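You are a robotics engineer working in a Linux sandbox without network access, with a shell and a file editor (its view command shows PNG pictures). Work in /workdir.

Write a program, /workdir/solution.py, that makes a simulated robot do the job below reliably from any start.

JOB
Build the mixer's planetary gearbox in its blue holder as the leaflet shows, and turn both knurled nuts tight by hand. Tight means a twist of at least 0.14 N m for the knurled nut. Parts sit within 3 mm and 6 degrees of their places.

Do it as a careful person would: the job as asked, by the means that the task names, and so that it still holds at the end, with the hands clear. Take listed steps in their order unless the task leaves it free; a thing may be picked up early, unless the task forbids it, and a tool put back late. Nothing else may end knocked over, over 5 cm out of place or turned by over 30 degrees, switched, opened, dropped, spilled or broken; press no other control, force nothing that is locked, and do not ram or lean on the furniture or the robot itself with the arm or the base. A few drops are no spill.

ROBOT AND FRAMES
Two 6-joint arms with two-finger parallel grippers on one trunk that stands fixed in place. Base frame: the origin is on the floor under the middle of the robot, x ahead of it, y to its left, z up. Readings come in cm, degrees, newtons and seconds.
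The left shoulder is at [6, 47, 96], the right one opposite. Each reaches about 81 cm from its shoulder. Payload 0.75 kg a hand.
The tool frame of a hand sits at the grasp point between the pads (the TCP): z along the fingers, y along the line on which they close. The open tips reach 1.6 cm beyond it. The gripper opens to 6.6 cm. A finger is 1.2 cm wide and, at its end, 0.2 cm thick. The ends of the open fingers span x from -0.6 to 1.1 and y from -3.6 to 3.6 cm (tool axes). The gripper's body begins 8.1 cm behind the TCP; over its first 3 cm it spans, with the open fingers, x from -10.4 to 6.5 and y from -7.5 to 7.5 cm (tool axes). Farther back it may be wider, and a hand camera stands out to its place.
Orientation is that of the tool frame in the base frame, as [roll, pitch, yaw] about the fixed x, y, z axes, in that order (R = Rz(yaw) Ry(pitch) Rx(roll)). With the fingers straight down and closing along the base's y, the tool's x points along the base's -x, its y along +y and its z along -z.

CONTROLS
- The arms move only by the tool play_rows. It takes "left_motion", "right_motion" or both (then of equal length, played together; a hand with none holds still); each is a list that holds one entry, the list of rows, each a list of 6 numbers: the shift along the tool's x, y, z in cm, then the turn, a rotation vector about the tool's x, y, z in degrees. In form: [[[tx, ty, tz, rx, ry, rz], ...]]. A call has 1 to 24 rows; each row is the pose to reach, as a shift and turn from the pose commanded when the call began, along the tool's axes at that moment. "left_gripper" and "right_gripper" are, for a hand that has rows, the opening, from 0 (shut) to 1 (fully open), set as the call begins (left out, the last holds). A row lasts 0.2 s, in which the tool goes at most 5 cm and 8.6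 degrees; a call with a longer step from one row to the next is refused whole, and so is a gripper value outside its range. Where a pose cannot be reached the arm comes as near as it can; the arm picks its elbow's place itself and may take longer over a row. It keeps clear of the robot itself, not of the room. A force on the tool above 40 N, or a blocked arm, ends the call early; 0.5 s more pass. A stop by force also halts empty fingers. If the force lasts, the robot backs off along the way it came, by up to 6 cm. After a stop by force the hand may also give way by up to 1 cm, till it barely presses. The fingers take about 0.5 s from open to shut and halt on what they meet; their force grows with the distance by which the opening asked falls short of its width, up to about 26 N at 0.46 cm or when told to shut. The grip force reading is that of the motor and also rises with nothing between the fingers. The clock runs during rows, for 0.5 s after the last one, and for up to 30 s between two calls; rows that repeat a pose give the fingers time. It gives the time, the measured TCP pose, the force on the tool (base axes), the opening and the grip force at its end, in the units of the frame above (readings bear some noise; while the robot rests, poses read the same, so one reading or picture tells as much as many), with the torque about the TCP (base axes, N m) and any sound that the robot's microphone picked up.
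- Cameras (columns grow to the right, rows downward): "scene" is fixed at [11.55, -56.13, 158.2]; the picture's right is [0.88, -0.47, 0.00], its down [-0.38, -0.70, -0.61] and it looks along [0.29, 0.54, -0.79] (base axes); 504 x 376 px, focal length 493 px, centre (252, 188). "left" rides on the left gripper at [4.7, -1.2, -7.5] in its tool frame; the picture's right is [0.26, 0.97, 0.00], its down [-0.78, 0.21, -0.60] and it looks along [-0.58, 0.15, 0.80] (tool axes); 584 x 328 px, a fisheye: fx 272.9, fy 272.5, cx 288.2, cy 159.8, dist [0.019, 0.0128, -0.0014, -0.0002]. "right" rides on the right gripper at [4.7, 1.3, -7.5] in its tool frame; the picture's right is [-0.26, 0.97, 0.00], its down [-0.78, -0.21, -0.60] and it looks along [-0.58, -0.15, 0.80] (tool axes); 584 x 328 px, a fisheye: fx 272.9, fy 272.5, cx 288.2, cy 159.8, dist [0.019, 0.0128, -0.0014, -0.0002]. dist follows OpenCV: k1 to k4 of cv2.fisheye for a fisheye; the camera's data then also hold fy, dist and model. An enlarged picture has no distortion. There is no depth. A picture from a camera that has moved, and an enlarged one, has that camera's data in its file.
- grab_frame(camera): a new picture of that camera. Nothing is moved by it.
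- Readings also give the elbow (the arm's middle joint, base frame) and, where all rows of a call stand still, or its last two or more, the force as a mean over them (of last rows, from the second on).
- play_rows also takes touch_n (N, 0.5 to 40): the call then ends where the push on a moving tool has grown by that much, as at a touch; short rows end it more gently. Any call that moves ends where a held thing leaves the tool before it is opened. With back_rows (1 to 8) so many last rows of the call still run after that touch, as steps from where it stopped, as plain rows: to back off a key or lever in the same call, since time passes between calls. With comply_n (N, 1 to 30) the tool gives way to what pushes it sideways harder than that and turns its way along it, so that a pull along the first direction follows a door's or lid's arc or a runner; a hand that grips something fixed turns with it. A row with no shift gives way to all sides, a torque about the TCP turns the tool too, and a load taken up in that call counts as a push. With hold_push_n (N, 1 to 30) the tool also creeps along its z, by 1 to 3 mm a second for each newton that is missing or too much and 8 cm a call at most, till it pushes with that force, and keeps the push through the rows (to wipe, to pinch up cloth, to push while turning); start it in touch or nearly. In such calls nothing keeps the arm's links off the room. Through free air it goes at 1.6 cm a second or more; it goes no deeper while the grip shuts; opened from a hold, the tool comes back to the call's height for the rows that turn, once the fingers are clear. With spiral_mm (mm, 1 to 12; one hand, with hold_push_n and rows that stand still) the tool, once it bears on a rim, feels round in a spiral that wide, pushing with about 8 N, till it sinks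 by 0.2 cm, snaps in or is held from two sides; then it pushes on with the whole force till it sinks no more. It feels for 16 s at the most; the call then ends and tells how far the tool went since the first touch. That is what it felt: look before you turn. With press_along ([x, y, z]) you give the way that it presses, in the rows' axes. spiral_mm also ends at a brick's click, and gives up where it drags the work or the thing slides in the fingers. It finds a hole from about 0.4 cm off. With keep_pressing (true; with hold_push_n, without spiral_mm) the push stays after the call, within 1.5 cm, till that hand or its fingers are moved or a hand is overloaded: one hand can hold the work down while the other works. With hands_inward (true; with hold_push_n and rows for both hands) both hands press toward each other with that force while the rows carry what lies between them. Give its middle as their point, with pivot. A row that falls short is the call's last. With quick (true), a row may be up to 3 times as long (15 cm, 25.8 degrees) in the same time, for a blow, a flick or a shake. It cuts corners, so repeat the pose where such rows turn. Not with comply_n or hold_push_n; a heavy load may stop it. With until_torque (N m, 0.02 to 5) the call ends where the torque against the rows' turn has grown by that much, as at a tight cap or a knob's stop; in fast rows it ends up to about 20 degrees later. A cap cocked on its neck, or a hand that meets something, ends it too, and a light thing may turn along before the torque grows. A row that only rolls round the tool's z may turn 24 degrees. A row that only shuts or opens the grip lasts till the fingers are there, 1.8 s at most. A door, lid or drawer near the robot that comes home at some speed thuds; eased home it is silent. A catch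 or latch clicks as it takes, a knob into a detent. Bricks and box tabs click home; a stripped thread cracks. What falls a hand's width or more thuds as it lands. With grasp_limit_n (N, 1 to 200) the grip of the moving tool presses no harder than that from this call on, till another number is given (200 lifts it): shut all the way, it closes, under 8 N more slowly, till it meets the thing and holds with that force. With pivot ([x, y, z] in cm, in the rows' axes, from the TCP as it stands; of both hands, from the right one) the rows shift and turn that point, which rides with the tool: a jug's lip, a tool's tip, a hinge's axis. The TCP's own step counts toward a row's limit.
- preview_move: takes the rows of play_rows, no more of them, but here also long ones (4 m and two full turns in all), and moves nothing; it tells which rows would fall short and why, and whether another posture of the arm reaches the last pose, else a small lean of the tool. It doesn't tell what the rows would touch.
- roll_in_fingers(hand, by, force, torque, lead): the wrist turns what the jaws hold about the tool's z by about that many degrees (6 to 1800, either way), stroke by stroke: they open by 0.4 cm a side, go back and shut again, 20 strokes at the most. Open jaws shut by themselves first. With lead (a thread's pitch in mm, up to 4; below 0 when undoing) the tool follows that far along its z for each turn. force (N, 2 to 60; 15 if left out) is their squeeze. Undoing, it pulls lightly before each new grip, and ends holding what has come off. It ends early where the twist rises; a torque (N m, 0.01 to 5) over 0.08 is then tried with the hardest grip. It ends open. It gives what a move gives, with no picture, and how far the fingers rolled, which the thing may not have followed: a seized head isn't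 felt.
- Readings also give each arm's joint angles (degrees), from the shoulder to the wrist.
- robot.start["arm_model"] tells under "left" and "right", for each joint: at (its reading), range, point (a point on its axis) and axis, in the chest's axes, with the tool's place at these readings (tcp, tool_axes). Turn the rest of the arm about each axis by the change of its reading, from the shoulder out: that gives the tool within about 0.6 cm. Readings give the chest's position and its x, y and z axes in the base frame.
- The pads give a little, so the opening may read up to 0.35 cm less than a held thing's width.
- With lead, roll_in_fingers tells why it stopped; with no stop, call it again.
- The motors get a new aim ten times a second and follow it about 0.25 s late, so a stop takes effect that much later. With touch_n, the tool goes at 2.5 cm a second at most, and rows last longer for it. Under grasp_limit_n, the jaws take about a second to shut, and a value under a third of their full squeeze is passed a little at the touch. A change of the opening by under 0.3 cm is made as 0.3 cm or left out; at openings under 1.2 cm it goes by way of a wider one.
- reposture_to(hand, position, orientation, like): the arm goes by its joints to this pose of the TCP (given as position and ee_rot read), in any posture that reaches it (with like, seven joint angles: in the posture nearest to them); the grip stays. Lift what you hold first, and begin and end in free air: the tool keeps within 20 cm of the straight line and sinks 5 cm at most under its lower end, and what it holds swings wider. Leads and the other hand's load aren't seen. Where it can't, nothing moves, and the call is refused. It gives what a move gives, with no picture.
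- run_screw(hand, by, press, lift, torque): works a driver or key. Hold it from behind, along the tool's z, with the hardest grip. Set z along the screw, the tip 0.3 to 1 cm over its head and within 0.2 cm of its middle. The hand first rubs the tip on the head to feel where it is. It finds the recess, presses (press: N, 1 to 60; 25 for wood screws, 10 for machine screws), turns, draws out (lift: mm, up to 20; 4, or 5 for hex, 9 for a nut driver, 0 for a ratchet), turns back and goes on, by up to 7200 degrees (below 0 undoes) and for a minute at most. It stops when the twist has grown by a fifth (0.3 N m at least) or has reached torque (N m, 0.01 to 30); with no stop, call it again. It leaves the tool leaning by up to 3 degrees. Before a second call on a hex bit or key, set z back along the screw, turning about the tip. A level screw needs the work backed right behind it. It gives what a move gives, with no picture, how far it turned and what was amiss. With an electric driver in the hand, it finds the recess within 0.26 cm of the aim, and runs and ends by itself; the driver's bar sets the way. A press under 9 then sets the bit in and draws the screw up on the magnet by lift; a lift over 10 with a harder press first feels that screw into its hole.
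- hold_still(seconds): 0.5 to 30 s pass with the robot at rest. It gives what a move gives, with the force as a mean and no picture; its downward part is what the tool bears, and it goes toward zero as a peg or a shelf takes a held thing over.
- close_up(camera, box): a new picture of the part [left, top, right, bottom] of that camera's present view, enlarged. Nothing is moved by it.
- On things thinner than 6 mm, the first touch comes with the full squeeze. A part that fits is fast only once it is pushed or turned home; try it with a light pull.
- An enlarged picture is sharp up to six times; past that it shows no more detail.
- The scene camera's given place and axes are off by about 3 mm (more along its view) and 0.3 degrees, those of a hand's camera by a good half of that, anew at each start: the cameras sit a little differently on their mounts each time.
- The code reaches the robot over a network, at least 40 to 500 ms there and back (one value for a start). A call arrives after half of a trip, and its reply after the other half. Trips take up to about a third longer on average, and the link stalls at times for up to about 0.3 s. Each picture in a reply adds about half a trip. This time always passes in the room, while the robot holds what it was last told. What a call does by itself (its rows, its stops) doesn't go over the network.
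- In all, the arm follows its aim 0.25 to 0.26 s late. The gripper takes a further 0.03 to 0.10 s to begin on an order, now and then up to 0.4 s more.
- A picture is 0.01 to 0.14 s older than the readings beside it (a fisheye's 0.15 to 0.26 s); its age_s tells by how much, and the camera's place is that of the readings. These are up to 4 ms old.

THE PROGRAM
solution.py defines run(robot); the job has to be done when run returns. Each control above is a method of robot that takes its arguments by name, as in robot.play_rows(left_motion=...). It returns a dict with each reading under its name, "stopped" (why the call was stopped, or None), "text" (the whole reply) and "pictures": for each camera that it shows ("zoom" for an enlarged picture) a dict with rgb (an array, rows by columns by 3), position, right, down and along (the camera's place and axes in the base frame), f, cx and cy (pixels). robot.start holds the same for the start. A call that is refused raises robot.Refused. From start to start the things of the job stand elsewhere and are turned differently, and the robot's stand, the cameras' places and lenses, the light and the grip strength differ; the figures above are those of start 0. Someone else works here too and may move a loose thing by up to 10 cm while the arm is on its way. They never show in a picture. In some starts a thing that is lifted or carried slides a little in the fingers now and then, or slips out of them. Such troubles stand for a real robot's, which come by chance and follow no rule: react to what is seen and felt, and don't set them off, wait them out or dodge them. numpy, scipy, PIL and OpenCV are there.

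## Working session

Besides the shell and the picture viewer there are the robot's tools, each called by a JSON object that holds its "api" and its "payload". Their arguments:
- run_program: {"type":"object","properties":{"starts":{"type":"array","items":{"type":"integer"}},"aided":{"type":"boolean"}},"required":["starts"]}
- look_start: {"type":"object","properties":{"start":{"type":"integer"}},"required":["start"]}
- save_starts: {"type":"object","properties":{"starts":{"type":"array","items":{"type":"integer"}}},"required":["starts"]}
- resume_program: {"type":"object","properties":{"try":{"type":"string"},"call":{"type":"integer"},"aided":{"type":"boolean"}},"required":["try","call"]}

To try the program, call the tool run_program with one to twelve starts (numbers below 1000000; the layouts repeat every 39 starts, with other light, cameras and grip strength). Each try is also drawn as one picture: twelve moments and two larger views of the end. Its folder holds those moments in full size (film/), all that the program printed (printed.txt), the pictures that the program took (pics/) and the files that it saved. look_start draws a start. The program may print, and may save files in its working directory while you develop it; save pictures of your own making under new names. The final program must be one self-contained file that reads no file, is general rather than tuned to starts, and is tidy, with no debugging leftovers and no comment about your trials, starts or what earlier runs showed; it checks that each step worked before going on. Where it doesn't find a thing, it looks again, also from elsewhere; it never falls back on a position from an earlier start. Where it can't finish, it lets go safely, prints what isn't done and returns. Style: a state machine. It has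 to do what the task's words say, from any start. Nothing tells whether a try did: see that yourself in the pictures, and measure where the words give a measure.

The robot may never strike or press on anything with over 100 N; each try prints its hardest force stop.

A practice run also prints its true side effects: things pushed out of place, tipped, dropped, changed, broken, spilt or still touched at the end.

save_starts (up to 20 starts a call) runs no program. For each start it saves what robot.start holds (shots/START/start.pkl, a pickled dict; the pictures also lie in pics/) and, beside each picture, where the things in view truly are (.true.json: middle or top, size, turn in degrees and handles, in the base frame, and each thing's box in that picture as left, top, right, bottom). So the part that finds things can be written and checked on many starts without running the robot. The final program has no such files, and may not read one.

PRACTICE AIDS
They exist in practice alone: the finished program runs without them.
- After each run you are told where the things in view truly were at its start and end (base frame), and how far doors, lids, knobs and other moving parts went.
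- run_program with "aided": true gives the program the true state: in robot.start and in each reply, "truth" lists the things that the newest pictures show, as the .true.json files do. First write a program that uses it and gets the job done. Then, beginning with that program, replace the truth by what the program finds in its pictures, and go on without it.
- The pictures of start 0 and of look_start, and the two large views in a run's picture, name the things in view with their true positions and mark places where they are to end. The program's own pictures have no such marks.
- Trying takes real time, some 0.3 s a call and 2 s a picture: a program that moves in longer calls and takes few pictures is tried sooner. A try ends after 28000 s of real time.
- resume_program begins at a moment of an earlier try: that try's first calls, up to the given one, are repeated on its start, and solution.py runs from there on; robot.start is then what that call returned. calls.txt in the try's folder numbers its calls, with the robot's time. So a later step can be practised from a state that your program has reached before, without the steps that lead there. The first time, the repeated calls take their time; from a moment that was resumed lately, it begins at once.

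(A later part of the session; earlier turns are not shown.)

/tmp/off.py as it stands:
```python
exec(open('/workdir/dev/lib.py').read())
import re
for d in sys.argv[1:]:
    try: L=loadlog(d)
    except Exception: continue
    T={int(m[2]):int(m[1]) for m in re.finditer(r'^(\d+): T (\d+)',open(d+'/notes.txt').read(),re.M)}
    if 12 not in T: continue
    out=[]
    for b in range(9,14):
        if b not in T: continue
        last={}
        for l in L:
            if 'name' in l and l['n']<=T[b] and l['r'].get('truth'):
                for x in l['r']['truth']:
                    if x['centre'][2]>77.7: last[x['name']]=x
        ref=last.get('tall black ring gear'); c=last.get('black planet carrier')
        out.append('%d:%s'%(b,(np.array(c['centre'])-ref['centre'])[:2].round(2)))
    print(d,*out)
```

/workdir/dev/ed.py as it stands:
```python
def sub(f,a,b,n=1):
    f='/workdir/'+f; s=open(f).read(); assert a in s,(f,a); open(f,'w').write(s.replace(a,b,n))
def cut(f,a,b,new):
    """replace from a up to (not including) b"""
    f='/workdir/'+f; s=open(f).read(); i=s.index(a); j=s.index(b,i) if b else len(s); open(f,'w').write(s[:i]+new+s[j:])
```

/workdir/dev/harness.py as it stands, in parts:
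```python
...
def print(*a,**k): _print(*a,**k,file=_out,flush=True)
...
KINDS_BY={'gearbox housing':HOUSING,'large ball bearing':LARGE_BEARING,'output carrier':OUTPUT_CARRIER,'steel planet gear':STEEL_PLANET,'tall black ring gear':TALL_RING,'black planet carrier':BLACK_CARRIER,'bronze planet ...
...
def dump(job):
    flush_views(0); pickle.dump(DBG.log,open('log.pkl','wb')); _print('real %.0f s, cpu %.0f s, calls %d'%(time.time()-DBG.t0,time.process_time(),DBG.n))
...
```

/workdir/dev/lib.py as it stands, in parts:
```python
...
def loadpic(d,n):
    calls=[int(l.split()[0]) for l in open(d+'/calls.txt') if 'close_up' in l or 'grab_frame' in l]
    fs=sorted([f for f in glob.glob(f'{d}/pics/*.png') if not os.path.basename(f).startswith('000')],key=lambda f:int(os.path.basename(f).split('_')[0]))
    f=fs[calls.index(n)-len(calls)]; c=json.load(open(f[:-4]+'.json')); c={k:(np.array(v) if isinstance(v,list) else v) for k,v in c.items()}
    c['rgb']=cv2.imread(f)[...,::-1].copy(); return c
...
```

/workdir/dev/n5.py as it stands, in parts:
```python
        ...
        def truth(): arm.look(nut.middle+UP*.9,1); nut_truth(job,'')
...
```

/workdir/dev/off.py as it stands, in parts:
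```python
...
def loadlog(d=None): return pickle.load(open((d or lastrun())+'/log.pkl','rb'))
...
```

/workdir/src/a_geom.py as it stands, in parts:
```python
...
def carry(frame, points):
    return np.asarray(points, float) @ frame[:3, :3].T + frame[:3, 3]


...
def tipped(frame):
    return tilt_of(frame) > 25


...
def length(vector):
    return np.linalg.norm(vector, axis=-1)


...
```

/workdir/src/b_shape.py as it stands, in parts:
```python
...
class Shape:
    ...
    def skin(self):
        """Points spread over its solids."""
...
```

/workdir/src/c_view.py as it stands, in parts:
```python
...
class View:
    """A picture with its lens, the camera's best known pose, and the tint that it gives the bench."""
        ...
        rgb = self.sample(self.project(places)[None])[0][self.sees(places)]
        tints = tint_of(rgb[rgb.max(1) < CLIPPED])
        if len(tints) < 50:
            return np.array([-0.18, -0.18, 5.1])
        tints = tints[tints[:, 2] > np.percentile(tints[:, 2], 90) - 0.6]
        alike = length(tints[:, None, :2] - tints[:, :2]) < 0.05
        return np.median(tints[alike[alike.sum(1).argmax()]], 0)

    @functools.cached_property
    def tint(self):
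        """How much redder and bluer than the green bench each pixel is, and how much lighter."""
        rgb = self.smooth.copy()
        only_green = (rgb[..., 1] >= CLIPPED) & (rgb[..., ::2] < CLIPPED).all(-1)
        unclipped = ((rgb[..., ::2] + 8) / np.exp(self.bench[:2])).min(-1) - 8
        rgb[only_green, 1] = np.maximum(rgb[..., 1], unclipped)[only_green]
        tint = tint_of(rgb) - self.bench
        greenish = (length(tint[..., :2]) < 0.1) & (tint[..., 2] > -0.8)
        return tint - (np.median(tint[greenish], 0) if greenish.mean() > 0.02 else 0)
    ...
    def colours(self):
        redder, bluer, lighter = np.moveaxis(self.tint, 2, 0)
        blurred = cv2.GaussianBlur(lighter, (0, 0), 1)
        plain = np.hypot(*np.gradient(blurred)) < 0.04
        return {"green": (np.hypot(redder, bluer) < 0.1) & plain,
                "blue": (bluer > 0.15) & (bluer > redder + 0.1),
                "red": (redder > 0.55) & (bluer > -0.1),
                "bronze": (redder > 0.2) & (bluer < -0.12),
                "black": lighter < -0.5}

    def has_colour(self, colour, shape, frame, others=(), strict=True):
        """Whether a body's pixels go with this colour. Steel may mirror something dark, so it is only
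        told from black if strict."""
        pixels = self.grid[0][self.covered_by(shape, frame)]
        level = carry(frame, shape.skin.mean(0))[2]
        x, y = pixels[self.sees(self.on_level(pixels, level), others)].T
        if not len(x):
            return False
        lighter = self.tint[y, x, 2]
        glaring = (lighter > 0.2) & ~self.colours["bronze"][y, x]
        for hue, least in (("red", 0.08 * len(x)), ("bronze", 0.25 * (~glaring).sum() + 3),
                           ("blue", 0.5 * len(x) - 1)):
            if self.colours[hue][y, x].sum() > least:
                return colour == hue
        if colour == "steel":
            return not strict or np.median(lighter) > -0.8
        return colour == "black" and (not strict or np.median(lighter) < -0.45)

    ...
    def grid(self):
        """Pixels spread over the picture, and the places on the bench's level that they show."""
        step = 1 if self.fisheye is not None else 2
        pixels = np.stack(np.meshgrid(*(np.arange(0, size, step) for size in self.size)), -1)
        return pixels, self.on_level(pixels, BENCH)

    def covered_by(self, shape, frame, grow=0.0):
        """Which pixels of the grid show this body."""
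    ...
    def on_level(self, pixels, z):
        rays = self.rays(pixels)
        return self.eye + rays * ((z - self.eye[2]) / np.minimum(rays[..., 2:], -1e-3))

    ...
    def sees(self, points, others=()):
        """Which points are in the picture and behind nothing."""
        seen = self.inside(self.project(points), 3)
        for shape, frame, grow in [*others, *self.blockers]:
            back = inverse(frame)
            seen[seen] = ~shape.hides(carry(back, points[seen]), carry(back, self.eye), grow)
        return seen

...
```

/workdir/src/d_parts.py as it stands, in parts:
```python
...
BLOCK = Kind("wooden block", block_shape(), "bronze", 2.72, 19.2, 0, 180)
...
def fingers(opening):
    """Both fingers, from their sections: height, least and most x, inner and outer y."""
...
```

{"api": "run_program", "payload": {"starts": [84,172,117,94,93,78,134,136], "aided": true}}

```text
start 84: the program ran to its end; ended at 354 s after 141 calls; force stops 0; side effects: none; picture: runs/046_start84/film.png
truly, at the start (base frame, cm): gearbox housing middle [35.3, 2.5, 77.8], turned 173.0 degrees; large ball bearing middle [32.3, -9.3, 74.4], turned -29.0 degrees; output carrier middle [43.6, -7.6, 77.0], turned 1.0 degrees; black planet carrier middle [55.6, -30.2, 77.3], turned -89.0 degrees; motor pinion middle [56.7, -43.8, 75.9], turned 21.0 degrees; steel planet gear middle [34.7, -20.8, 74.6], turned -101.0 degrees; steel planet gear middle [44.8, -31.1, 74.6], turned -170.0 degrees; steel planet gear middle [39.7, -32.8, 74.6], turned 42.0 degrees; steel planet gear middle [48.3, -39.1, 74.6], turned -18.0 degrees; bronze planet gear middle [42.8, -14.3, 74.5], turned -93.0 degrees; bronze planet gear middle [39.0, -19.5, 74.5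], turned -54.0 degrees; bronze planet gear middle [41.0, -27.4, 74.5], turned -80.0 degrees; tall black ring gear middle [37.2, 14.5, 75.0], turned -161.0 degrees; short bronze ring gear middle [48.2, 4.0, 74.7], turned 9.0 degrees; gearbox end cover middle [48.6, 14.8, 74.8], turned -139.0 degrees; small ball bearing middle [34.0, -15.2, 74.4], turned -89.0 degrees
truly, at the end (base frame, cm): gearbox housing middle [35.3, 2.5, 77.8], turned 173.0 degrees; large ball bearing middle [32.3, -9.3, 74.4], turned -29.0 degrees; output carrier middle [43.6, -7.6, 77.0], turned 1.0 degrees; black planet carrier middle [55.6, -30.2, 77.3], turned -89.0 degrees; motor pinion middle [56.7, -43.8, 75.9], turned 21.0 degrees; steel planet gear middle [34.7, -20.8, 74.6], turned -101.0 degrees; steel planet gear middle [44.8, -31.1, 74.6], turned -170.0 degrees; steel planet gear middle [39.7, -32.8, 74.6], turned 42.0 degrees; steel planet gear middle [48.3, -39.1, 74.6], turned -18.0 degrees; bronze planet gear middle [42.8, -14.3, 74.5], turned -93.0 degrees; bronze planet gear middle [39.0, -19.5, 74.5], turned -54.0 degrees; bronze planet gear middle [41.0, -27.4, 74.5], turned -80.0 degrees; tall black ring gear middle [37.2, 14.5, 75.0], turned -161.0 degrees; short bronze ring gear middle [48.2, 4.0, 74.7], turned 9.0 degrees; gearbox end cover middle [48.6, 14.8, 74.8], turned -139.0 degrees; small ball bearing middle [34.0, -15.2, 74.4], turned -89.0 degrees
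built 0 []
real 324 s, cpu 35 s, calls 141

start 172: the program ran to its end; ended at 329 s after 137 calls; force stops 0; side effects: none; picture: runs/046_start172/film.png
truly, at the start (base frame, cm): gearbox housing middle [32.8, 11.4, 77.8], turned 93.0 degrees; large ball bearing middle [46.9, 18.1, 74.4], turned 46.0 degrees; output carrier middle [50.1, 8.2, 77.0], turned 142.0 degrees; black planet carrier middle [49.2, -15.7, 77.3], turned -88.0 degrees; motor pinion middle [52.9, 2.0, 75.9], turned 157.0 degrees; steel planet gear middle [39.6, -16.6, 74.6], turned -47.0 degrees; steel planet gear middle [31.7, 4.2, 74.6], turned -106.0 degrees; steel planet gear middle [28.8, -12.7, 74.6], turned -69.0 degrees; steel planet gear middle [36.9, -30.2, 74.6], turned 58.0 degrees; bronze planet gear middle [40.0, 12.9, 74.5], turned 20.0 degrees; bronze planet gear middle [36.4, -1.2, 74.5], turned -4.0 degrees; bronze planet gear middle [38.6, -9.4, 74.5], turned -95.0 degrees; tall black ring gear middle [30.3, 33.8, 75.0], turned -94.0 degrees; short bronze ring gear middle [40.7, 30.4, 74.7], turned -19.0 degrees; gearbox end cover middle [61.7, 34.2, 74.8], turned -2.0 degrees; small ball bearing middle [57.8, -19.3, 74.4], turned -88.0 degrees
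truly, at the end (base frame, cm): gearbox housing middle [32.8, 11.4, 77.8], turned 93.0 degrees; large ball bearing middle [46.9, 18.1, 74.4], turned 46.0 degrees; output carrier middle [50.1, 8.2, 77.0], turned 142.0 degrees; black planet carrier middle [49.2, -15.7, 77.3], turned -88.0 degrees; motor pinion middle [52.9, 2.0, 75.9], turned 157.0 degrees; steel planet gear middle [39.6, -16.6, 74.6], turned -47.0 degrees; steel planet gear middle [31.7, 4.2, 74.6], turned -106.0 degrees; steel planet gear middle [28.8, -12.7, 74.6], turned -69.0 degrees; steel planet gear middle [36.9, -30.2, 74.6], turned 58.0 degrees; bronze planet gear middle [40.0, 12.9, 74.5], turned 20.0 degrees; bronze planet gear middle [36.4, -1.2, 74.5], turned -4.0 degrees; bronze planet gear middle [38.6, -9.4, 74.5], turned -95.0 degrees; tall black ring gear middle [30.3, 33.8, 75.0], turned -94.0 degrees; short bronze ring gear middle [40.7, 30.4, 74.7], turned -19.0 degrees; gearbox end cover middle [61.7, 34.2, 74.8], turned -2.0 degrees; small ball bearing middle [57.8, -19.3, 74.4], turned -88.0 degrees
built 0 []
real 324 s, cpu 38 s, calls 137

start 117: the program ran to its end; ended at 301 s after 135 calls; force stops 0; side effects: none; picture: runs/046_start117/film.png
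truly, at the start (base frame, cm): gearbox housing middle [44.2, 5.1, 77.8], turned -60.0 degrees; large ball bearing middle [61.0, 3.0, 74.4], turned 16.0 degrees; output carrier middle [48.5, -38.4, 77.0], turned 148.0 degrees; black planet carrier middle [59.2, -25.6, 77.3], turned -87.0 degrees; motor pinion middle [45.6, -5.2, 75.9], turned -52.0 degrees; steel planet gear middle [39.9, -15.5, 74.6], turned 39.0 degrees; steel planet gear middle [39.6, -19.6, 74.6], turned -122.0 degrees; steel planet gear middle [53.1, -23.5, 74.6], turned -108.0 degrees; steel planet gear middle [41.5, -36.0, 74.6], turned 80.0 degrees; bronze planet gear middle [45.2, -10.2, 74.5], turned -110.0 degrees; bronze planet gear middle [41.1, -10.0, 74.5], turned -37.0 degrees; bronze planet gear middle [45.6, -18.5, 74.5], turned -70.0 degrees; tall black ring gear middle [42.6, 21.2, 75.0], turned 146.0 degrees; short bronze ring gear middle [57.8, 12.5, 74.7], turned -108.0 degrees; gearbox end cover middle [64.3, 27.4, 74.8], turned 60.0 degrees; small ball bearing middle [37.4, -5.1, 74.4], turned -64.0 degrees
truly, at the end (base frame, cm): gearbox housing middle [44.2, 5.1, 77.8], turned -60.0 degrees; large ball bearing middle [61.0, 3.0, 74.4], turned 16.0 degrees; output carrier middle [48.5, -38.4, 77.0], turned 148.0 degrees; black planet carrier middle [59.2, -25.6, 77.3], turned -87.0 degrees; motor pinion middle [45.6, -5.2, 75.9], turned -52.0 degrees; steel planet gear middle [39.9, -15.5, 74.6], turned 39.0 degrees; steel planet gear middle [39.6, -19.6, 74.6], turned -122.0 degrees; steel planet gear middle [53.1, -23.5, 74.6], turned -108.0 degrees; steel planet gear middle [41.5, -36.0, 74.6], turned 80.0 degrees; bronze planet gear middle [45.2, -10.2, 74.5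], turned -110.0 degrees; bronze planet gear middle [41.1, -10.0, 74.5], turned -37.0 degrees; bronze planet gear middle [45.6, -18.5, 74.5], turned -70.0 degrees; tall black ring gear middle [42.6, 21.2, 75.0], turned 146.0 degrees; short bronze ring gear middle [57.8, 12.5, 74.7], turned -108.0 degrees; gearbox end cover middle [64.3, 27.4, 74.8], turned 60.0 degrees; small ball bearing middle [37.4, -5.1, 74.4], turned -64.0 degrees
built 0 []
real 295 s, cpu 28 s, calls 135

start 94: the program ran to its end; ended at 292 s after 135 calls; force stops 0; side effects: none; picture: runs/046_start94/film.png
truly, at the start (base frame, cm): gearbox housing middle [32.8, 11.3, 77.8], turned 93.0 degrees; large ball bearing middle [46.9, 18.1, 74.4], turned 46.0 degrees; output carrier middle [50.1, 8.2, 77.0], turned 142.0 degrees; black planet carrier middle [49.2, -15.7, 77.3], turned -88.0 degrees; motor pinion middle [52.9, 2.0, 75.9], turned 157.0 degrees; steel planet gear middle [39.6, -16.6, 74.6], turned -47.0 degrees; steel planet gear middle [31.7, 4.2, 74.6], turned -106.0 degrees; steel planet gear middle [28.8, -12.7, 74.6], turned -69.0 degrees; steel planet gear middle [36.9, -30.2, 74.6], turned 58.0 degrees; bronze planet gear middle [40.0, 12.9, 74.5], turned 20.0 degrees; bronze planet gear middle [36.4, -1.2, 74.5], turned -4.0 degrees; bronze planet gear middle [38.6, -9.5, 74.5], turned -95.0 degrees; tall black ring gear middle [30.4, 33.7, 75.0], turned -94.0 degrees; short bronze ring gear middle [40.7, 30.4, 74.7], turned -19.0 degrees; gearbox end cover middle [61.7, 34.2, 74.8], turned -2.0 degrees; small ball bearing middle [57.8, -19.3, 74.4], turned -88.0 degrees
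truly, at the end (base frame, cm): gearbox housing middle [32.8, 11.3, 77.8], turned 93.0 degrees; large ball bearing middle [46.9, 18.1, 74.4], turned 46.0 degrees; output carrier middle [50.1, 8.2, 77.0], turned 142.0 degrees; black planet carrier middle [49.2, -15.7, 77.3], turned -88.0 degrees; motor pinion middle [52.9, 2.0, 75.9], turned 157.0 degrees; steel planet gear middle [39.6, -16.6, 74.6], turned -47.0 degrees; steel planet gear middle [31.7, 4.2, 74.6], turned -106.0 degrees; steel planet gear middle [28.8, -12.7, 74.6], turned -69.0 degrees; steel planet gear middle [36.9, -30.2, 74.6], turned 58.0 degrees; bronze planet gear middle [40.0, 12.9, 74.5], turned 20.0 degrees; bronze planet gear middle [36.4, -1.2, 74.5], turned -4.0 degrees; bronze planet gear middle [38.6, -9.5, 74.5], turned -95.0 degrees; tall black ring gear middle [30.4, 33.7, 75.0], turned -94.0 degrees; short bronze ring gear middle [40.7, 30.4, 74.7], turned -19.0 degrees; gearbox end cover middle [61.7, 34.2, 74.8], turned -2.0 degrees; small ball bearing middle [57.8, -19.3, 74.4], turned -88.0 degrees
built 0 []
real 297 s, cpu 35 s, calls 135

start 93: the program ran to its end; ended at 315 s after 141 calls; force stops 0; side effects: none; picture: runs/046_start93/film.png
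truly, at the start (base frame, cm): gearbox housing middle [49.0, 19.1, 77.8], turned 140.0 degrees; large ball bearing middle [33.8, 15.5, 74.4], turned -175.0 degrees; output carrier middle [47.1, -31.3, 77.0], turned 35.0 degrees; black planet carrier middle [55.9, -14.0, 77.3], turned -93.0 degrees; motor pinion middle [46.6, 3.7, 76.5], turned -158.0 degrees; steel planet gear middle [36.6, -6.0, 74.6], turned -165.0 degrees; steel planet gear middle [41.4, -19.8, 74.6], turned 116.0 degrees; steel planet gear middle [39.2, -14.2, 74.6], turned 24.0 degrees; steel planet gear middle [34.0, -9.8, 74.6], turned -31.0 degrees; bronze planet gear middle [38.5, 5.1, 74.5], turned -108.0 degrees; bronze planet gear middle [45.0, -2.9, 74.5], turned 110.0 degrees; bronze planet gear middle [43.2, -12.8, 74.5], turned 38.0 degrees; tall black ring gear middle [36.6, 34.6, 75.0], turned -104.0 degrees; short bronze ring gear middle [45.5, 32.8, 74.7], turned -86.0 degrees; gearbox end cover middle [59.7, 33.1, 74.8], turned -86.0 degrees; small ball bearing middle [33.9, -1.0, 74.4], turned 124.0 degrees
truly, at the end (base frame, cm): gearbox housing middle [49.0, 19.1, 77.8], turned 140.0 degrees; large ball bearing middle [33.8, 15.5, 74.4], turned -175.0 degrees; output carrier middle [47.1, -31.3, 77.0], turned 35.0 degrees; black planet carrier middle [55.9, -14.0, 77.3], turned -93.0 degrees; motor pinion middle [46.6, 3.7, 76.5], turned -158.0 degrees; steel planet gear middle [36.6, -6.0, 74.6], turned -165.0 degrees; steel planet gear middle [41.4, -19.8, 74.6], turned 116.0 degrees; steel planet gear middle [39.2, -14.2, 74.6], turned 24.0 degrees; steel planet gear middle [34.0, -9.8, 74.6], turned -31.0 degrees; bronze planet gear middle [38.5, 5.1, 74.5],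 turned -108.0 degrees; bronze planet gear middle [45.0, -2.9, 74.5], turned 110.0 degrees; bronze planet gear middle [43.2, -12.8, 74.5], turned 38.0 degrees; tall black ring gear middle [36.6, 34.6, 75.0], turned -104.0 degrees; short bronze ring gear middle [45.5, 32.8, 74.7], turned -86.0 degrees; gearbox end cover middle [59.7, 33.1, 74.8], turned -86.0 degrees; small ball bearing middle [33.9, -1.0, 74.4], turned 124.0 degrees
built 0 []
real 319 s, cpu 47 s, calls 141

start 78: the program ran to its end; ended at 333 s after 138 calls; force stops 0; side effects: none; picture: runs/046_start78/film.png
truly, at the start (base frame, cm): gearbox housing middle [44.2, 5.1, 77.8], turned -60.0 degrees; large ball bearing middle [61.0, 3.0, 74.4], turned 16.0 degrees; output carrier middle [48.5, -38.4, 77.0], turned 148.0 degrees; black planet carrier middle [59.2, -25.6, 77.3], turned -87.0 degrees; motor pinion middle [45.6, -5.2, 75.9], turned -52.0 degrees; steel planet gear middle [39.9, -15.5, 74.6], turned 39.0 degrees; steel planet gear middle [39.6, -19.6, 74.6], turned -122.0 degrees; steel planet gear middle [53.1, -23.4, 74.6], turned -108.0 degrees; steel planet gear middle [41.5, -36.0, 74.6], turned 80.0 degrees; bronze planet gear middle [45.2, -10.2, 74.5], turned -110.0 degrees; bronze planet gear middle [41.1, -10.0, 74.5], turned -37.0 degrees; bronze planet gear middle [45.6, -18.5, 74.5], turned -70.0 degrees; tall black ring gear middle [42.6, 21.2, 75.0], turned 146.0 degrees; short bronze ring gear middle [57.8, 12.5, 74.7], turned -108.0 degrees; gearbox end cover middle [64.3, 27.4, 74.8], turned 60.0 degrees; small ball bearing middle [37.4, -5.1, 74.4], turned -64.0 degrees
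truly, at the end (base frame, cm): gearbox housing middle [44.2, 5.1, 77.8], turned -60.0 degrees; large ball bearing middle [61.0, 3.0, 74.4], turned 16.0 degrees; output carrier middle [48.5, -38.4, 77.0], turned 148.0 degrees; black planet carrier middle [59.2, -25.6, 77.3], turned -87.0 degrees; motor pinion middle [45.6, -5.2, 75.9], turned -52.0 degrees; steel planet gear middle [39.9, -15.5, 74.6], turned 39.0 degrees; steel planet gear middle [39.6, -19.6, 74.6], turned -122.0 degrees; steel planet gear middle [53.1, -23.4, 74.6], turned -108.0 degrees; steel planet gear middle [41.5, -36.0, 74.6], turned 80.0 degrees; bronze planet gear middle [45.2, -10.2, 74.5], turned -110.0 degrees; bronze planet gear middle [41.1, -10.0, 74.5], turned -37.0 degrees; bronze planet gear middle [45.6, -18.5, 74.5], turned -70.0 degrees; tall black ring gear middle [42.6, 21.2, 75.0], turned 146.0 degrees; short bronze ring gear middle [57.8, 12.5, 74.7], turned -108.0 degrees; gearbox end cover middle [64.3, 27.4, 74.8], turned 60.0 degrees; small ball bearing middle [37.4, -5.1, 74.4], turned -64.0 degrees
built 0 []
real 303 s, cpu 26 s, calls 138

start 134: the program ran to its end; ended at 369 s after 145 calls; force stops 0; side effects: none; picture: runs/046_start134/film.png
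truly, at the start (base frame, cm): gearbox housing middle [31.5, 8.9, 77.8], turned -117.0 degrees; large ball bearing middle [44.5, 9.0, 74.4], turned 13.0 degrees; output carrier middle [31.9, -41.9, 77.0], turned 144.0 degrees; black planet carrier middle [49.6, -23.8, 77.3], turned -90.0 degrees; steel planet gear middle [34.4, -15.2, 74.6], turned 60.0 degrees; steel planet gear middle [28.8, -9.2, 74.6], turned -56.0 degrees; steel planet gear middle [33.0, -26.3, 74.6], turned -111.0 degrees; steel planet gear middle [30.4, -20.6, 74.6], turned 33.0 degrees; bronze planet gear middle [37.1, -10.6, 74.5], turned -99.0 degrees; bronze planet gear middle [43.4, -18.7, 74.5], turned -179.0 degrees; bronze planet gear middle [44.3, -13.5, 74.5], turned -77.0 degrees; tall black ring gear middle [28.9, 23.7, 75.0], turned -57.0 degrees; short bronze ring gear middle [40.9, 20.1, 74.7], turned -81.0 degrees; gearbox end cover middle [62.2, 22.2, 74.8], turned 57.0 degrees; small ball bearing middle [35.4, -0.9, 74.4], turned 75.0 degrees; knurled nut middle [33.9, -6.7, 74.9], turned -177.0 degrees
truly, at the end (base frame, cm): gearbox housing middle [31.5, 8.9, 77.8], turned -117.0 degrees; large ball bearing middle [44.5, 9.0, 74.4], turned 13.0 degrees; output carrier middle [31.9, -41.9, 77.0], turned 144.0 degrees; black planet carrier middle [49.6, -23.8, 77.3], turned -90.0 degrees; motor pinion middle [46.5, -0.2, 76.5], turned -164.0 degrees; steel planet gear middle [34.4, -15.2, 74.6], turned 60.0 degrees; steel planet gear middle [28.8, -9.2, 74.6], turned -56.0 degrees; steel planet gear middle [33.0, -26.3, 74.6], turned -111.0 degrees; steel planet gear middle [30.4, -20.6, 74.6], turned 33.0 degrees; bronze planet gear middle [37.1, -10.6, 74.5],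 turned -99.0 degrees; bronze planet gear middle [43.4, -18.7, 74.5], turned -179.0 degrees; bronze planet gear middle [44.3, -13.5, 74.5], turned -77.0 degrees; tall black ring gear middle [28.9, 23.7, 75.0], turned -57.0 degrees; short bronze ring gear middle [40.9, 20.1, 74.7], turned -81.0 degrees; gearbox end cover middle [62.2, 22.2, 74.8], turned 57.0 degrees; small ball bearing middle [35.4, -0.9, 74.4], turned 75.0 degrees
built 0 []
real 325 s, cpu 32 s, calls 145

start 136: the program ran to its end; ended at 410 s after 151 calls; force stops 0; side effects: none; picture: runs/046_start136/film.png
truly, at the start (base frame, cm): gearbox housing middle [34.2, -1.9, 77.8], turned -95.0 degrees; large ball bearing middle [42.1, 0.2, 74.4], turned -175.0 degrees; output carrier middle [52.2, -7.7, 75.6], turned 46.0 degrees; black planet carrier middle [49.6, -28.8, 77.3], turned -90.0 degrees; motor pinion middle [49.4, -44.7, 75.9], turned 148.0 degrees; steel planet gear middle [30.7, -16.5, 74.6], turned -126.0 degrees; steel planet gear middle [37.1, -29.4, 74.6], turned -72.0 degrees; steel planet gear middle [42.7, -24.2, 74.6], turned -115.0 degrees; steel planet gear middle [42.1, -42.4, 74.6], turned 151.0 degrees; bronze planet gear middle [37.3, -14.8, 74.5], turned -107.0 degrees; bronze planet gear middle [29.9, -9.7, 74.5], turned -122.0 degrees; bronze planet gear middle [29.2, -22.0, 74.5], turned -75.0 degrees; tall black ring gear middle [30.3, 16.6, 75.0], turned 51.0 degrees; short bronze ring gear middle [46.5, 11.1, 74.7], turned -124.0 degrees; gearbox end cover middle [57.9, 21.7, 74.8], turned -165.0 degrees; small ball bearing middle [62.4, -36.8, 74.4], turned -34.0 degrees
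truly, at the end (base frame, cm): gearbox housing middle [34.2, -1.9, 77.8], turned -95.0 degrees; large ball bearing middle [42.1, 0.2, 74.4], turned -175.0 degrees; output carrier middle [52.2, -7.7, 75.6], turned 46.0 degrees; black planet carrier middle [49.6, -28.8, 77.3], turned -90.0 degrees; motor pinion middle [49.4, -44.7, 75.9], turned 148.0 degrees; steel planet gear middle [30.7, -16.5, 74.6], turned -126.0 degrees; steel planet gear middle [37.1, -29.4, 74.6], turned -72.0 degrees; steel planet gear middle [42.7, -24.2, 74.6], turned -115.0 degrees; steel planet gear middle [42.1, -42.4, 74.6], turned 151.0 degrees; bronze planet gear middle [37.3, -14.8, 74.5], turned -107.0 degrees; bronze planet gear middle [29.9, -9.7, 74.5], turned -122.0 degrees; bronze planet gear middle [29.2, -22.0, 74.5], turned -75.0 degrees; tall black ring gear middle [30.3, 16.6, 75.0], turned 51.0 degrees; short bronze ring gear middle [46.5, 11.1, 74.7], turned -124.0 degrees; gearbox end cover middle [57.9, 21.7, 74.8], turned -165.0 degrees; small ball bearing middle [62.4, -36.8, 74.4], turned -34.0 degrees
built 0 []
real 370 s, cpu 40 s, calls 151
```

```bash
cd /workdir; for d in runs/046_*; do echo "## $d"; grep -E "STOCK|MISSED|FALSE|fingers" $d/notes.txt | cut -c1-150; grep close $d/notes.txt | awk '{printf "%s ", $NF}'; echo; done
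cat > /tmp/cd.py <<'E'
# colour dataset
exec(open('/workdir/dev/lib.py').read())
from multiprocessing import Pool
def one(d):
    L=loadlog(d); T=[]; truth={}; cur=[]
    for l in L:
        if 'r' in l and l['r'].get('truth'): cur=l['r']['truth']
        if 'r' in l: truth[l['n']]=cur
    allT=pickle.load(open(d+'/T.pkl','rb')) if os.path.exists(d+'/T.pkl') else []
    names=[n for n,k in globals().items() if isinstance(k,Kind) and k is not BLOCK]
    bestf={}
    for l in L:
        if 'fit' in l and len(l['bodies'])==1 and l['bodies'][0][0] in names and l['match']>.55:
            k=globals()[l['bodies'][0][0]]; fr=l['motion']@l['bodies'][0][1]
            if fr[2,3]>77.3 or tipped(fr): continue
            xs=[x for x in truth.get(l['fit'],[])+allT if KINDS_BY.get(x['name']) is k and length(np.array(x['centre'][:2])-fr[:2,3])<1.3 and x['foot_top_z'][0]<77]
            if not xs: continue
            key=(l['fit'],k.name,tuple(np.round(xs[0]['centre'][:2])))
            if key not in bestf or bestf[key][0]['match']<l['match']: bestf[key]=(l,fr,l['bodies'][0][0])
    s0={c:View({**{k:(np.array(v) if isinstance(v,list) else v) for k,v in json.load(open(f'{d}/pics/000_{c}.json')).items()},'rgb':cv2.imread(f'{d}/pics/000_{c}.png')[...,::-1].copy()}).bench for c in('left','right')}
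    cam={l['n']:l['args'].get('camera') for l in L if 'r' in l}
    out=[]
    g=lambda s:fingers(s) if isinstance(s,float) else (globals()[s].shape if isinstance(globals()[s],Kind) else globals()[s])
    for (n,name,_),(l,fr,kn) in bestf.items():
        if cam[n] not in s0: continue
        v=View(loadpic(d,n),l['frame'],s0[cam[n]]); k=globals()[kn]
        others=[(g(s),f,gr) for s,f,gr in l['others'] if s is not None]
        if v.sees(carry(fr,k.shape.skin),[o for o in others if len(o[0].corners)==6]).mean()<.75: continue
        px=v.grid[0][v.covered_by(k.shape,fr)]
        x,y=px[v.sees(v.on_level(px,carry(fr,k.shape.skin.mean(0))[2]),others)].T
        if len(x)<30: continue
        st=max(1,len(x)//1500)
        out.append(dict(d=d,n=n,kind=kn,colour=k.colour,tint=v.tint[y,x][::st],rgb=v.smooth[y,x][::st],box=(x.min(),y.min(),x.max(),y.max()),ok=v.has_colour(k.colour,k.shape,fr,others),match=l['match']))
    return out
ds=[d for d in sorted(glob.glob('runs/04[026]_*')) if os.path.exists(d+'/log.pkl')]
with Pool(8) as p: R=sum(p.map(one,ds),[])
pickle.dump(R,open('/tmp/col.pkl','wb'))
print(collections.Counter((r['kind'],bool(r['ok'])) for r in R))
E
time python3 /tmp/cd.py
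```

```text
## runs/046_start117
23: fingers 0.92 [-0.02  0.1  -0.07] 7
44: fingers 0.93 [-0.03 -0.17 -0.18] 14
86: STOCK 19 []
86: FALSE knurled nut [ 47.23 -26.79  74.95]
86: FALSE knurled nut [ 50.33 -14.71  74.95]
0.76 0.70 0.76 0.35 0.73 0.80 0.91 0.77 0.79 0.81 0.77 0.80 0.77 0.79 0.79 0.74 
## runs/046_start134
23: fingers 0.94 [-0.03  0.03  0.14] 7
44: fingers 0.95 [-0.06  0.08 -0.19] 14
90: STOCK 20 []
90: FALSE knurled nut [ 38.12 -24.59  74.95]
90: FALSE bronze planet [40.66 23.38 74.45]
0.73 0.68 0.76 0.76 0.75 0.75 0.84 0.83 0.92 0.87 0.77 0.88 0.74 0.78 0.85 0.77 0.79 
## runs/046_start136
24: fingers 0.94 [ 0.01 -0.08  0.22] 7
45: fingers 0.92 [ 0.03  0.11 -0.44] 14
90: STOCK 18 ['output carrier']
90: MISSED output carrier [52.2, -7.7, 75.6]
0.75 0.73 0.76 0.74 0.80 0.13 0.91 0.73 0.79 0.81 0.81 0.82 0.80 0.79 0.84 0.72 0.78 0.76 
## runs/046_start172
23: fingers 0.89 [ 0.12 -0.13 -0.14] 7
43: fingers 0.92 [-0.16 -0.03 -0.04] 14
90: STOCK 19 []
90: FALSE knurled nut [42.69 -8.57 74.95]
90: FALSE knurled nut [40.78 -2.66 74.95]
0.79 0.83 0.92 0.78 0.81 0.81 0.78 0.94 0.76 0.79 0.88 0.76 0.81 0.85 0.79 
## runs/046_start78
23: fingers 0.90 [-0.07  0.04 -0.08] 7
44: fingers 0.94 [-0.1   0.07 -0.26] 14
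85: STOCK 18 ['steel planet']
85: MISSED steel planet gear [41.5, -36.0, 74.6]
85: FALSE knurled nut [ 47.92 -26.56  74.95]
0.71 0.72 0.71 0.80 0.73 0.75 0.88 0.72 0.83 0.86 0.76 0.86 0.75 0.75 0.79 0.68 0.71 
## runs/046_start84
23: fingers 0.96 [-0.02 -0.02 -0.05] 7
44: fingers 0.92 [-0.26  0.06 -0.1 ] 14
86: STOCK 19 []
86: FALSE knurled nut [ 50.81 -22.21  74.95]
86: FALSE knurled nut [ 38.79 -15.13  74.95]
0.70 0.82 0.82 0.69 0.85 0.74 0.91 0.77 0.86 0.86 0.76 0.87 0.79 0.77 0.83 0.78 
## runs/046_start93
23: fingers 0.92 [-0.05 -0.06  0.19] 7
43: fingers 0.96 [-0.09 -0.25  0.06] 14
92: STOCK 19 ['output carrier']
92: MISSED output carrier [47.1, -31.3, 77.0]
92: FALSE knurled nut [50.24 -8.84 74.95]
92: FALSE knurled nut [36.9   8.98 74.95]
92: FALSE bronze planet [46.15 29.16 74.45]
0.73 0.80 0.70 0.72 0.71 0.78 0.78 0.84 0.92 0.81 0.78 0.82 0.71 0.79 0.83 0.76 
## runs/046_start94
23: fingers 0.87 [-0.03 -0.02 -0.16] 7
43: fingers 0.92 [ 0.09  0.09 -0.44] 14
88: STOCK 19 []
88: FALSE knurled nut [42.55 -8.87 74.95]
88: FALSE knurled nut [40.73 -2.79 74.95]
0.71 0.67 0.88 0.74 0.76 0.79 0.75 0.87 0.70 0.75 0.88 0.74 0.77 0.81 0.65 
Counter({('BRONZE_PLANET', True): 373, ('STEEL_PLANET', True): 331, ('HOUSING', True): 293, ('PINION', True): 119, ('OUTPUT_CARRIER', True): 115, ('BLACK_CARRIER', True): 107, ('LARGE_BEARING', True): 102, ('SMALL_BEARING', True): 92, ('SHORT_RING', True): 84, ('TALL_RING', True): 76, ('COVER', True): 69, ('NUT', True): 34, ('STEEL_PLANET', False): 3, ('SMALL_BEARING', False): 2, ('BRONZE_PLANET', False): 2, ('HOUSING', False): 1})
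real	2m26.687s
user	4m44.176s
sys	0m4.370s
```

```bash
cd /workdir; cat > /tmp/cf.py <<'E'
import pickle,numpy as np,collections
np.set_printoptions(precision=2,suppress=True,linewidth=200)
R=pickle.load(open('/tmp/col.pkl','rb'))
def feats(r):
    t=r['tint']; red,blu,li=t.T; un=r['rgb'].max(1)<249
    yel=-(blu-0.18)+0.5*(red-0.18)   # (R+G)/2 - B against neutral
    rb=red-blu
    return dict(yel80=np.percentile(yel,80),yel90=np.percentile(yel,90),rb80=np.percentile(rb,80),rb90=np.percentile(rb,90),red85=np.percentile(red+np.minimum(blu,0),85),light=np.median(li),light80=np.percentile(li,80))
F=[feats(r) for r in R]
for k in F[0]:
    print(k)
    for kind in sorted({r['kind'] for r in R}):
        v=np.array([f[k] for f,r in zip(F,R) if r['kind']==kind]); print('   %-15s'%kind,np.percentile(v,[0,1,5,50,95,99,100]))
E
python3 /tmp/cf.py
```

```text
yel80
   BLACK_CARRIER   [0.03 0.03 0.03 0.04 0.05 0.06 0.07]
   BRONZE_PLANET   [0.41 0.47 0.57 0.82 0.9  1.01 1.09]
   COVER           [0.1  0.1  0.11 0.12 0.15 0.18 0.18]
   HOUSING         [0.09 0.09 0.11 0.12 0.14 0.16 0.17]
   LARGE_BEARING   [0.32 0.4  0.42 0.5  0.57 0.61 0.61]
   NUT             [0.31 0.32 0.33 0.79 0.96 0.97 0.98]
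   OUTPUT_CARRIER  [0.02 0.03 0.03 0.05 0.07 0.08 0.09]
   PINION          [0.07 0.08 0.08 0.13 0.2  0.25 0.26]
   SHORT_RING      [0.7  0.76 0.78 0.83 0.89 0.92 0.94]
   SMALL_BEARING   [0.27 0.28 0.31 0.49 0.56 0.58 0.58]
   STEEL_PLANET    [0.02 0.04 0.09 0.13 0.15 0.16 0.18]
   TALL_RING       [0.07 0.07 0.07 0.09 0.11 0.11 0.12]
yel90
   BLACK_CARRIER   [0.04 0.05 0.05 0.07 0.1  0.11 0.12]
   BRONZE_PLANET   [0.64 0.68 0.75 0.86 0.99 1.12 1.35]
   COVER           [0.12 0.12 0.12 0.14 0.17 0.19 0.19]
   HOUSING         [0.1  0.11 0.12 0.14 0.16 0.17 0.19]
   LARGE_BEARING   [0.4  0.41 0.43 0.51 0.58 0.62 0.62]
   NUT             [0.71 0.71 0.72 0.96 1.09 1.12 1.13]
   OUTPUT_CARRIER  [0.03 0.03 0.03 0.07 0.1  0.11 0.12]
   PINION          [0.1  0.1  0.11 0.14 0.28 0.31 0.31]
   SHORT_RING      [0.8  0.8  0.81 0.89 1.02 1.06 1.06]
   SMALL_BEARING   [0.28 0.28 0.32 0.5  0.57 0.59 0.59]
   STEEL_PLANET    [0.1  0.11 0.12 0.14 0.18 0.19 0.2 ]
   TALL_RING       [0.08 0.08 0.09 0.11 0.13 0.14 0.14]
rb80
   BLACK_CARRIER   [0.04 0.04 0.05 0.05 0.06 0.07 0.08]
   BRONZE_PLANET   [0.46 0.52 0.62 0.94 1.03 1.13 1.21]
   COVER           [0.11 0.11 0.12 0.14 0.18 0.18 0.18]
   HOUSING         [0.09 0.09 0.11 0.14 0.16 0.17 0.18]
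   LARGE_BEARING   [0.54 0.67 0.73 0.88 1.   1.07 1.07]
   NUT             [0.35 0.35 0.36 0.82 1.08 1.1  1.11]
   OUTPUT_CARRIER  [0.03 0.03 0.04 0.06 0.09 0.1  0.1 ]
   PINION          [0.07 0.08 0.09 0.11 0.18 0.27 0.31]
   SHORT_RING      [0.8  0.87 0.9  0.96 1.03 1.05 1.06]
   SMALL_BEARING   [0.44 0.46 0.52 0.86 0.99 1.01 1.02]
   STEEL_PLANET    [0.01 0.03 0.06 0.1  0.13 0.15 0.16]
   TALL_RING       [0.03 0.03 0.03 0.04 0.05 0.06 0.07]
rb90
   BLACK_CARRIER   [0.06 0.06 0.06 0.08 0.11 0.13 0.13]
   BRONZE_PLANET   [0.73 0.77 0.85 0.99 1.12 1.26 1.51]
   COVER           [0.13 0.14 0.14 0.16 0.19 0.2  0.2 ]
   HOUSING         [0.11 0.12 0.13 0.15 0.17 0.18 0.19]
   LARGE_BEARING   [0.68 0.72 0.77 0.9  1.03 1.09 1.09]
   NUT             [0.77 0.77 0.78 1.05 1.22 1.24 1.24]
   OUTPUT_CARRIER  [0.03 0.04 0.04 0.07 0.12 0.13 0.13]
   PINION          [0.1  0.11 0.11 0.13 0.3  0.35 0.39]
   SHORT_RING      [0.92 0.92 0.93 1.03 1.16 1.19 1.19]
   SMALL_BEARING   [0.45 0.46 0.53 0.88 1.   1.04 1.04]
   STEEL_PLANET    [0.09 0.09 0.1  0.12 0.15 0.16 0.17]
   TALL_RING       [0.04 0.04 0.04 0.05 0.06 0.08 0.09]
red85
   BLACK_CARRIER   [0.2  0.2  0.2  0.21 0.22 0.23 0.23]
   BRONZE_PLANET   [-0.13 -0.12 -0.1  -0.03  0.15  0.2   0.22]
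   COVER           [0.2  0.2  0.21 0.22 0.23 0.23 0.23]
   HOUSING         [0.15 0.19 0.2  0.21 0.23 0.23 0.23]
   LARGE_BEARING   [0.73 0.79 0.85 0.96 1.06 1.11 1.11]
   NUT             [-0.25 -0.24 -0.22 -0.12  0.2   0.2   0.2 ]
   OUTPUT_CARRIER  [0.18 0.19 0.19 0.21 0.23 0.23 0.23]
   PINION          [0.13 0.15 0.18 0.2  0.23 0.23 0.28]
   SHORT_RING      [-0.05 -0.04 -0.02  0.01  0.03  0.04  0.04]
   SMALL_BEARING   [0.53 0.54 0.6  0.94 1.04 1.06 1.07]
   STEEL_PLANET    [0.13 0.13 0.14 0.2  0.22 0.23 0.24]
   TALL_RING       [0.2  0.2  0.2  0.21 0.22 0.23 0.23]
light
   BLACK_CARRIER   [-0.89 -0.89 -0.88 -0.64 -0.52 -0.48 -0.47]
   BRONZE_PLANET   [-0.59 -0.42 -0.16  0.11  0.34  0.43  0.5 ]
   COVER           [0.03 0.08 0.18 0.39 0.6  0.65 0.66]
   HOUSING         [-0.53 -0.45 -0.1   0.27  0.45  0.52  0.67]
   LARGE_BEARING   [-0.71 -0.71 -0.54 -0.39 -0.26 -0.25 -0.24]
   NUT             [-0.12 -0.07  0.05  0.22  0.47  0.54  0.54]
   OUTPUT_CARRIER  [-0.62 -0.52 -0.47 -0.01  0.42  0.49  0.51]
   PINION          [-0.63 -0.62 -0.52 -0.2   0.08  0.11  0.12]
   SHORT_RING      [-0.54 -0.51 -0.4  -0.08  0.08  0.11  0.12]
   SMALL_BEARING   [-0.66 -0.56 -0.53 -0.35 -0.27 -0.25 -0.24]
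   STEEL_PLANET    [-0.6  -0.54 -0.24  0.21  0.43  0.51  0.61]
   TALL_RING       [-1.25 -1.22 -1.15 -0.93 -0.83 -0.79 -0.79]
light80
   BLACK_CARRIER   [-0.85 -0.84 -0.83 -0.57 -0.46 -0.43 -0.38]
   BRONZE_PLANET   [-0.34 -0.2  -0.06  0.15  0.39  0.46  0.51]
   COVER           [0.29 0.29 0.31 0.49 0.75 0.79 0.81]
   HOUSING         [-0.31  0.06  0.23  0.42  0.53  0.6   0.73]
   LARGE_BEARING   [-0.26 -0.18 -0.15  0.24  0.52  0.57  0.58]
   NUT             [-0.08 -0.03  0.08  0.25  0.47  0.54  0.54]
   OUTPUT_CARRIER  [-0.55 -0.45 -0.35  0.07  0.44  0.52  0.56]
   PINION          [-0.28 -0.25 -0.15  0.17  0.39  0.53  0.68]
   SHORT_RING      [-0.19 -0.1  -0.02  0.18  0.3   0.35  0.36]
   SMALL_BEARING   [-0.15 -0.12 -0.04  0.12  0.36  0.6   0.6 ]
   STEEL_PLANET    [-0.49 -0.41 -0.01  0.26  0.52  0.61  0.7 ]
   TALL_RING       [-1.02 -0.99 -0.9  -0.75 -0.67 -0.64 -0.62]
```

```bash
cd /workdir; cat > /tmp/e3.py <<'E'
exec(open('dev/ed.py').read())
f='src/c_view.py'
cut(f,'''                "red": (redder > 0.55)''','''                "black"''','''                "red": red,
                "bronze": (redder - bluer > 0.4) & ~red,
''')
sub(f,'''        return {"green"''','''        red = redder + np.minimum(bluer, 0) > 0.38
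        return {"green"''')
cut(f,'''        if not len(x):''','''    @functools.cached_property
    def grid''','''        if not len(x):
            return False
        for hue, share in (("red", 0.15), ("bronze", 0.13), ("blue", 0.5)):
            if self.colours[hue][y, x].mean() > share:
                return colour == hue
        lighter = np.median(self.tint[y, x, 2])
        if colour == "steel":
            return not strict or lighter > -0.78
        return colour == "black" and (not strict or lighter < -0.4)

''')
E
python3 /tmp/e3.py; cat > /tmp/cf2.py <<'E'
import pickle,numpy as np,collections
np.set_printoptions(precision=2,suppress=True,linewidth=200)
R=pickle.load(open('/tmp/col.pkl','rb'))
for kind in sorted({r['kind'] for r in R}):
    v=[]
    for r in R:
        if r['kind']==kind:
            a,b,l=r['tint'].T; red=a+np.minimum(b,0)>.38; v.append((red.mean(),((a-b>.4)&~red).mean(),((b>.15)&(b>a+.1)).mean()))
    print('%-15s'%kind,*np.percentile(v,[0,1,50,99,100],axis=0).T)
E
python3 /tmp/cf2.py; grep -n "ident" runs/046_start134/notes.txt | grep "ident [0-9.]* bronze planet" | cut -c1-140;  grep -n "ident" runs/046_start93/notes.txt | grep "ident [0-9.]* \(bronze planet\|output\)" | cut -c1-140; grep "ident [0-9.]* steel" runs/046_start78/notes.txt | cut -c1-140
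```

```text
BLACK_CARRIER   [0. 0. 0. 0. 0.] [0.   0.   0.01 0.03 0.04] [0.   0.   0.   0.02 0.03]
BRONZE_PLANET   [0. 0. 0. 0. 0.] [0.22 0.25 0.97 1.   1.  ] [0.  0.  0.  0.  0.6]
COVER           [0. 0. 0. 0. 0.] [0. 0. 0. 0. 0.] [0. 0. 0. 0. 0.]
HOUSING         [0. 0. 0. 0. 0.] [0.   0.   0.   0.   0.01] [0.   0.   0.   0.33 0.59]
LARGE_BEARING   [0.22 0.26 0.51 0.55 0.57] [0. 0. 0. 0. 0.] [0.   0.   0.   0.   0.05]
NUT             [0.   0.   0.   0.01 0.01] [0.18 0.19 0.98 1.   1.  ] [0.   0.   0.   0.53 0.55]
OUTPUT_CARRIER  [0. 0. 0. 0. 0.] [0. 0. 0. 0. 0.] [0.   0.   0.   0.02 0.33]
PINION          [0.   0.   0.   0.04 0.09] [0.   0.   0.   0.08 0.08] [0.   0.   0.   0.32 0.34]
SHORT_RING      [0.   0.   0.   0.   0.01] [0.73 0.74 0.92 0.95 0.95] [0. 0. 0. 0. 0.]
SMALL_BEARING   [0.36 0.38 0.51 0.57 0.59] [0.   0.   0.   0.   0.03] [0.   0.   0.   0.11 0.14]
STEEL_PLANET    [0. 0. 0. 0. 0.] [0. 0. 0. 0. 0.] [0.   0.   0.   0.25 0.67]
TALL_RING       [0. 0. 0. 0. 0.] [0. 0. 0. 0. 0.] [0.   0.   0.   0.01 0.02]
11:51:   ident 2.3 bronze planet:0/0.82/1.11 steel planet:0/0.76/0.00 knurled nut:1/0.30/0.00
12:51:   ident 2.3 bronze planet:0/0.84/1.20 steel planet:0/0.79/0.00 knurled nut:0/0.31/0.00
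14:52:   ident 2.0 bronze planet:0/0.81/0.00 steel planet:0/0.71/0.00 knurled nut:0/0.31/0.00
24:59:   ident 2.0 bronze planet:0/0.73/0.00 steel planet:0/0.69/0.00 knurled nut:0/0.29/0.00
35:64:   ident 2.2 bronze planet:0/0.83/1.03 steel planet:0/0.81/0.00 motor pinion:0/0.38/0.00
39:65:   ident 2.2 bronze planet:0/0.84/1.00 steel planet:0/0.82/0.00 knurled nut:0/0.36/0.00
59:90:   ident 7.3 bronze planet:0/0.54/0.25 short bronze ring gear:1/0.77/0.00 tall black ring gear:1/0.75/0.00
10:50:   ident 2.5 bronze planet:0/0.78/1.00 steel planet:0/0.72/0.00 knurled nut:0/0.31/0.00
29:60:   ident 5.2 output carrier:0/0.79/0.00 motor pinion:0/0.30/0.00 steel planet:0/0.29/0.00
36:66:   ident 2.2 bronze planet:0/0.85/1.11 steel planet:0/0.85/0.00 motor pinion:0/0.43/0.00
39:67:   ident 2.3 bronze planet:0/0.84/1.18 steel planet:0/0.80/0.00 knurled nut:0/0.38/0.00
54:75:   ident 4.8 output carrier:0/0.46/0.00 motor pinion:0/0.09/0.00
64:84:   ident 3.4 bronze planet:0/0.39/0.00 steel planet:0/0.38/0.00 knurled nut:0/0.28/0.00
73:89:   ident 3.3 bronze planet:0/0.53/0.20 steel planet:0/0.53/0.00 motor pinion:0/0.44/0.00
78:91:   ident 4.7 bronze planet:0/0.44/0.00 steel planet:0/0.43/0.00 motor pinion:0/0.30/0.00
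80:91:   ident 3.1 output carrier:0/0.09/0.00 black planet carrier:0/0.08/0.00
49:   ident 2.1 steel planet:1/0.87/1.13 motor pinion:0/0.27/0.00
55:   ident 1.5 steel planet:0/0.18/0.00
59:   ident 1.8 steel planet:0/0.56/0.00 motor pinion:0/0.17/0.00
64:   ident 1.9 steel planet:0/0.82/0.00 bronze planet:0/0.81/0.00 knurled nut:0/0.31/0.00
65:   ident 2.1 steel planet:0/0.75/0.93 motor pinion:0/0.33/0.00
65:   ident 2.1 steel planet:1/0.78/1.02 motor pinion:0/0.27/0.00
```

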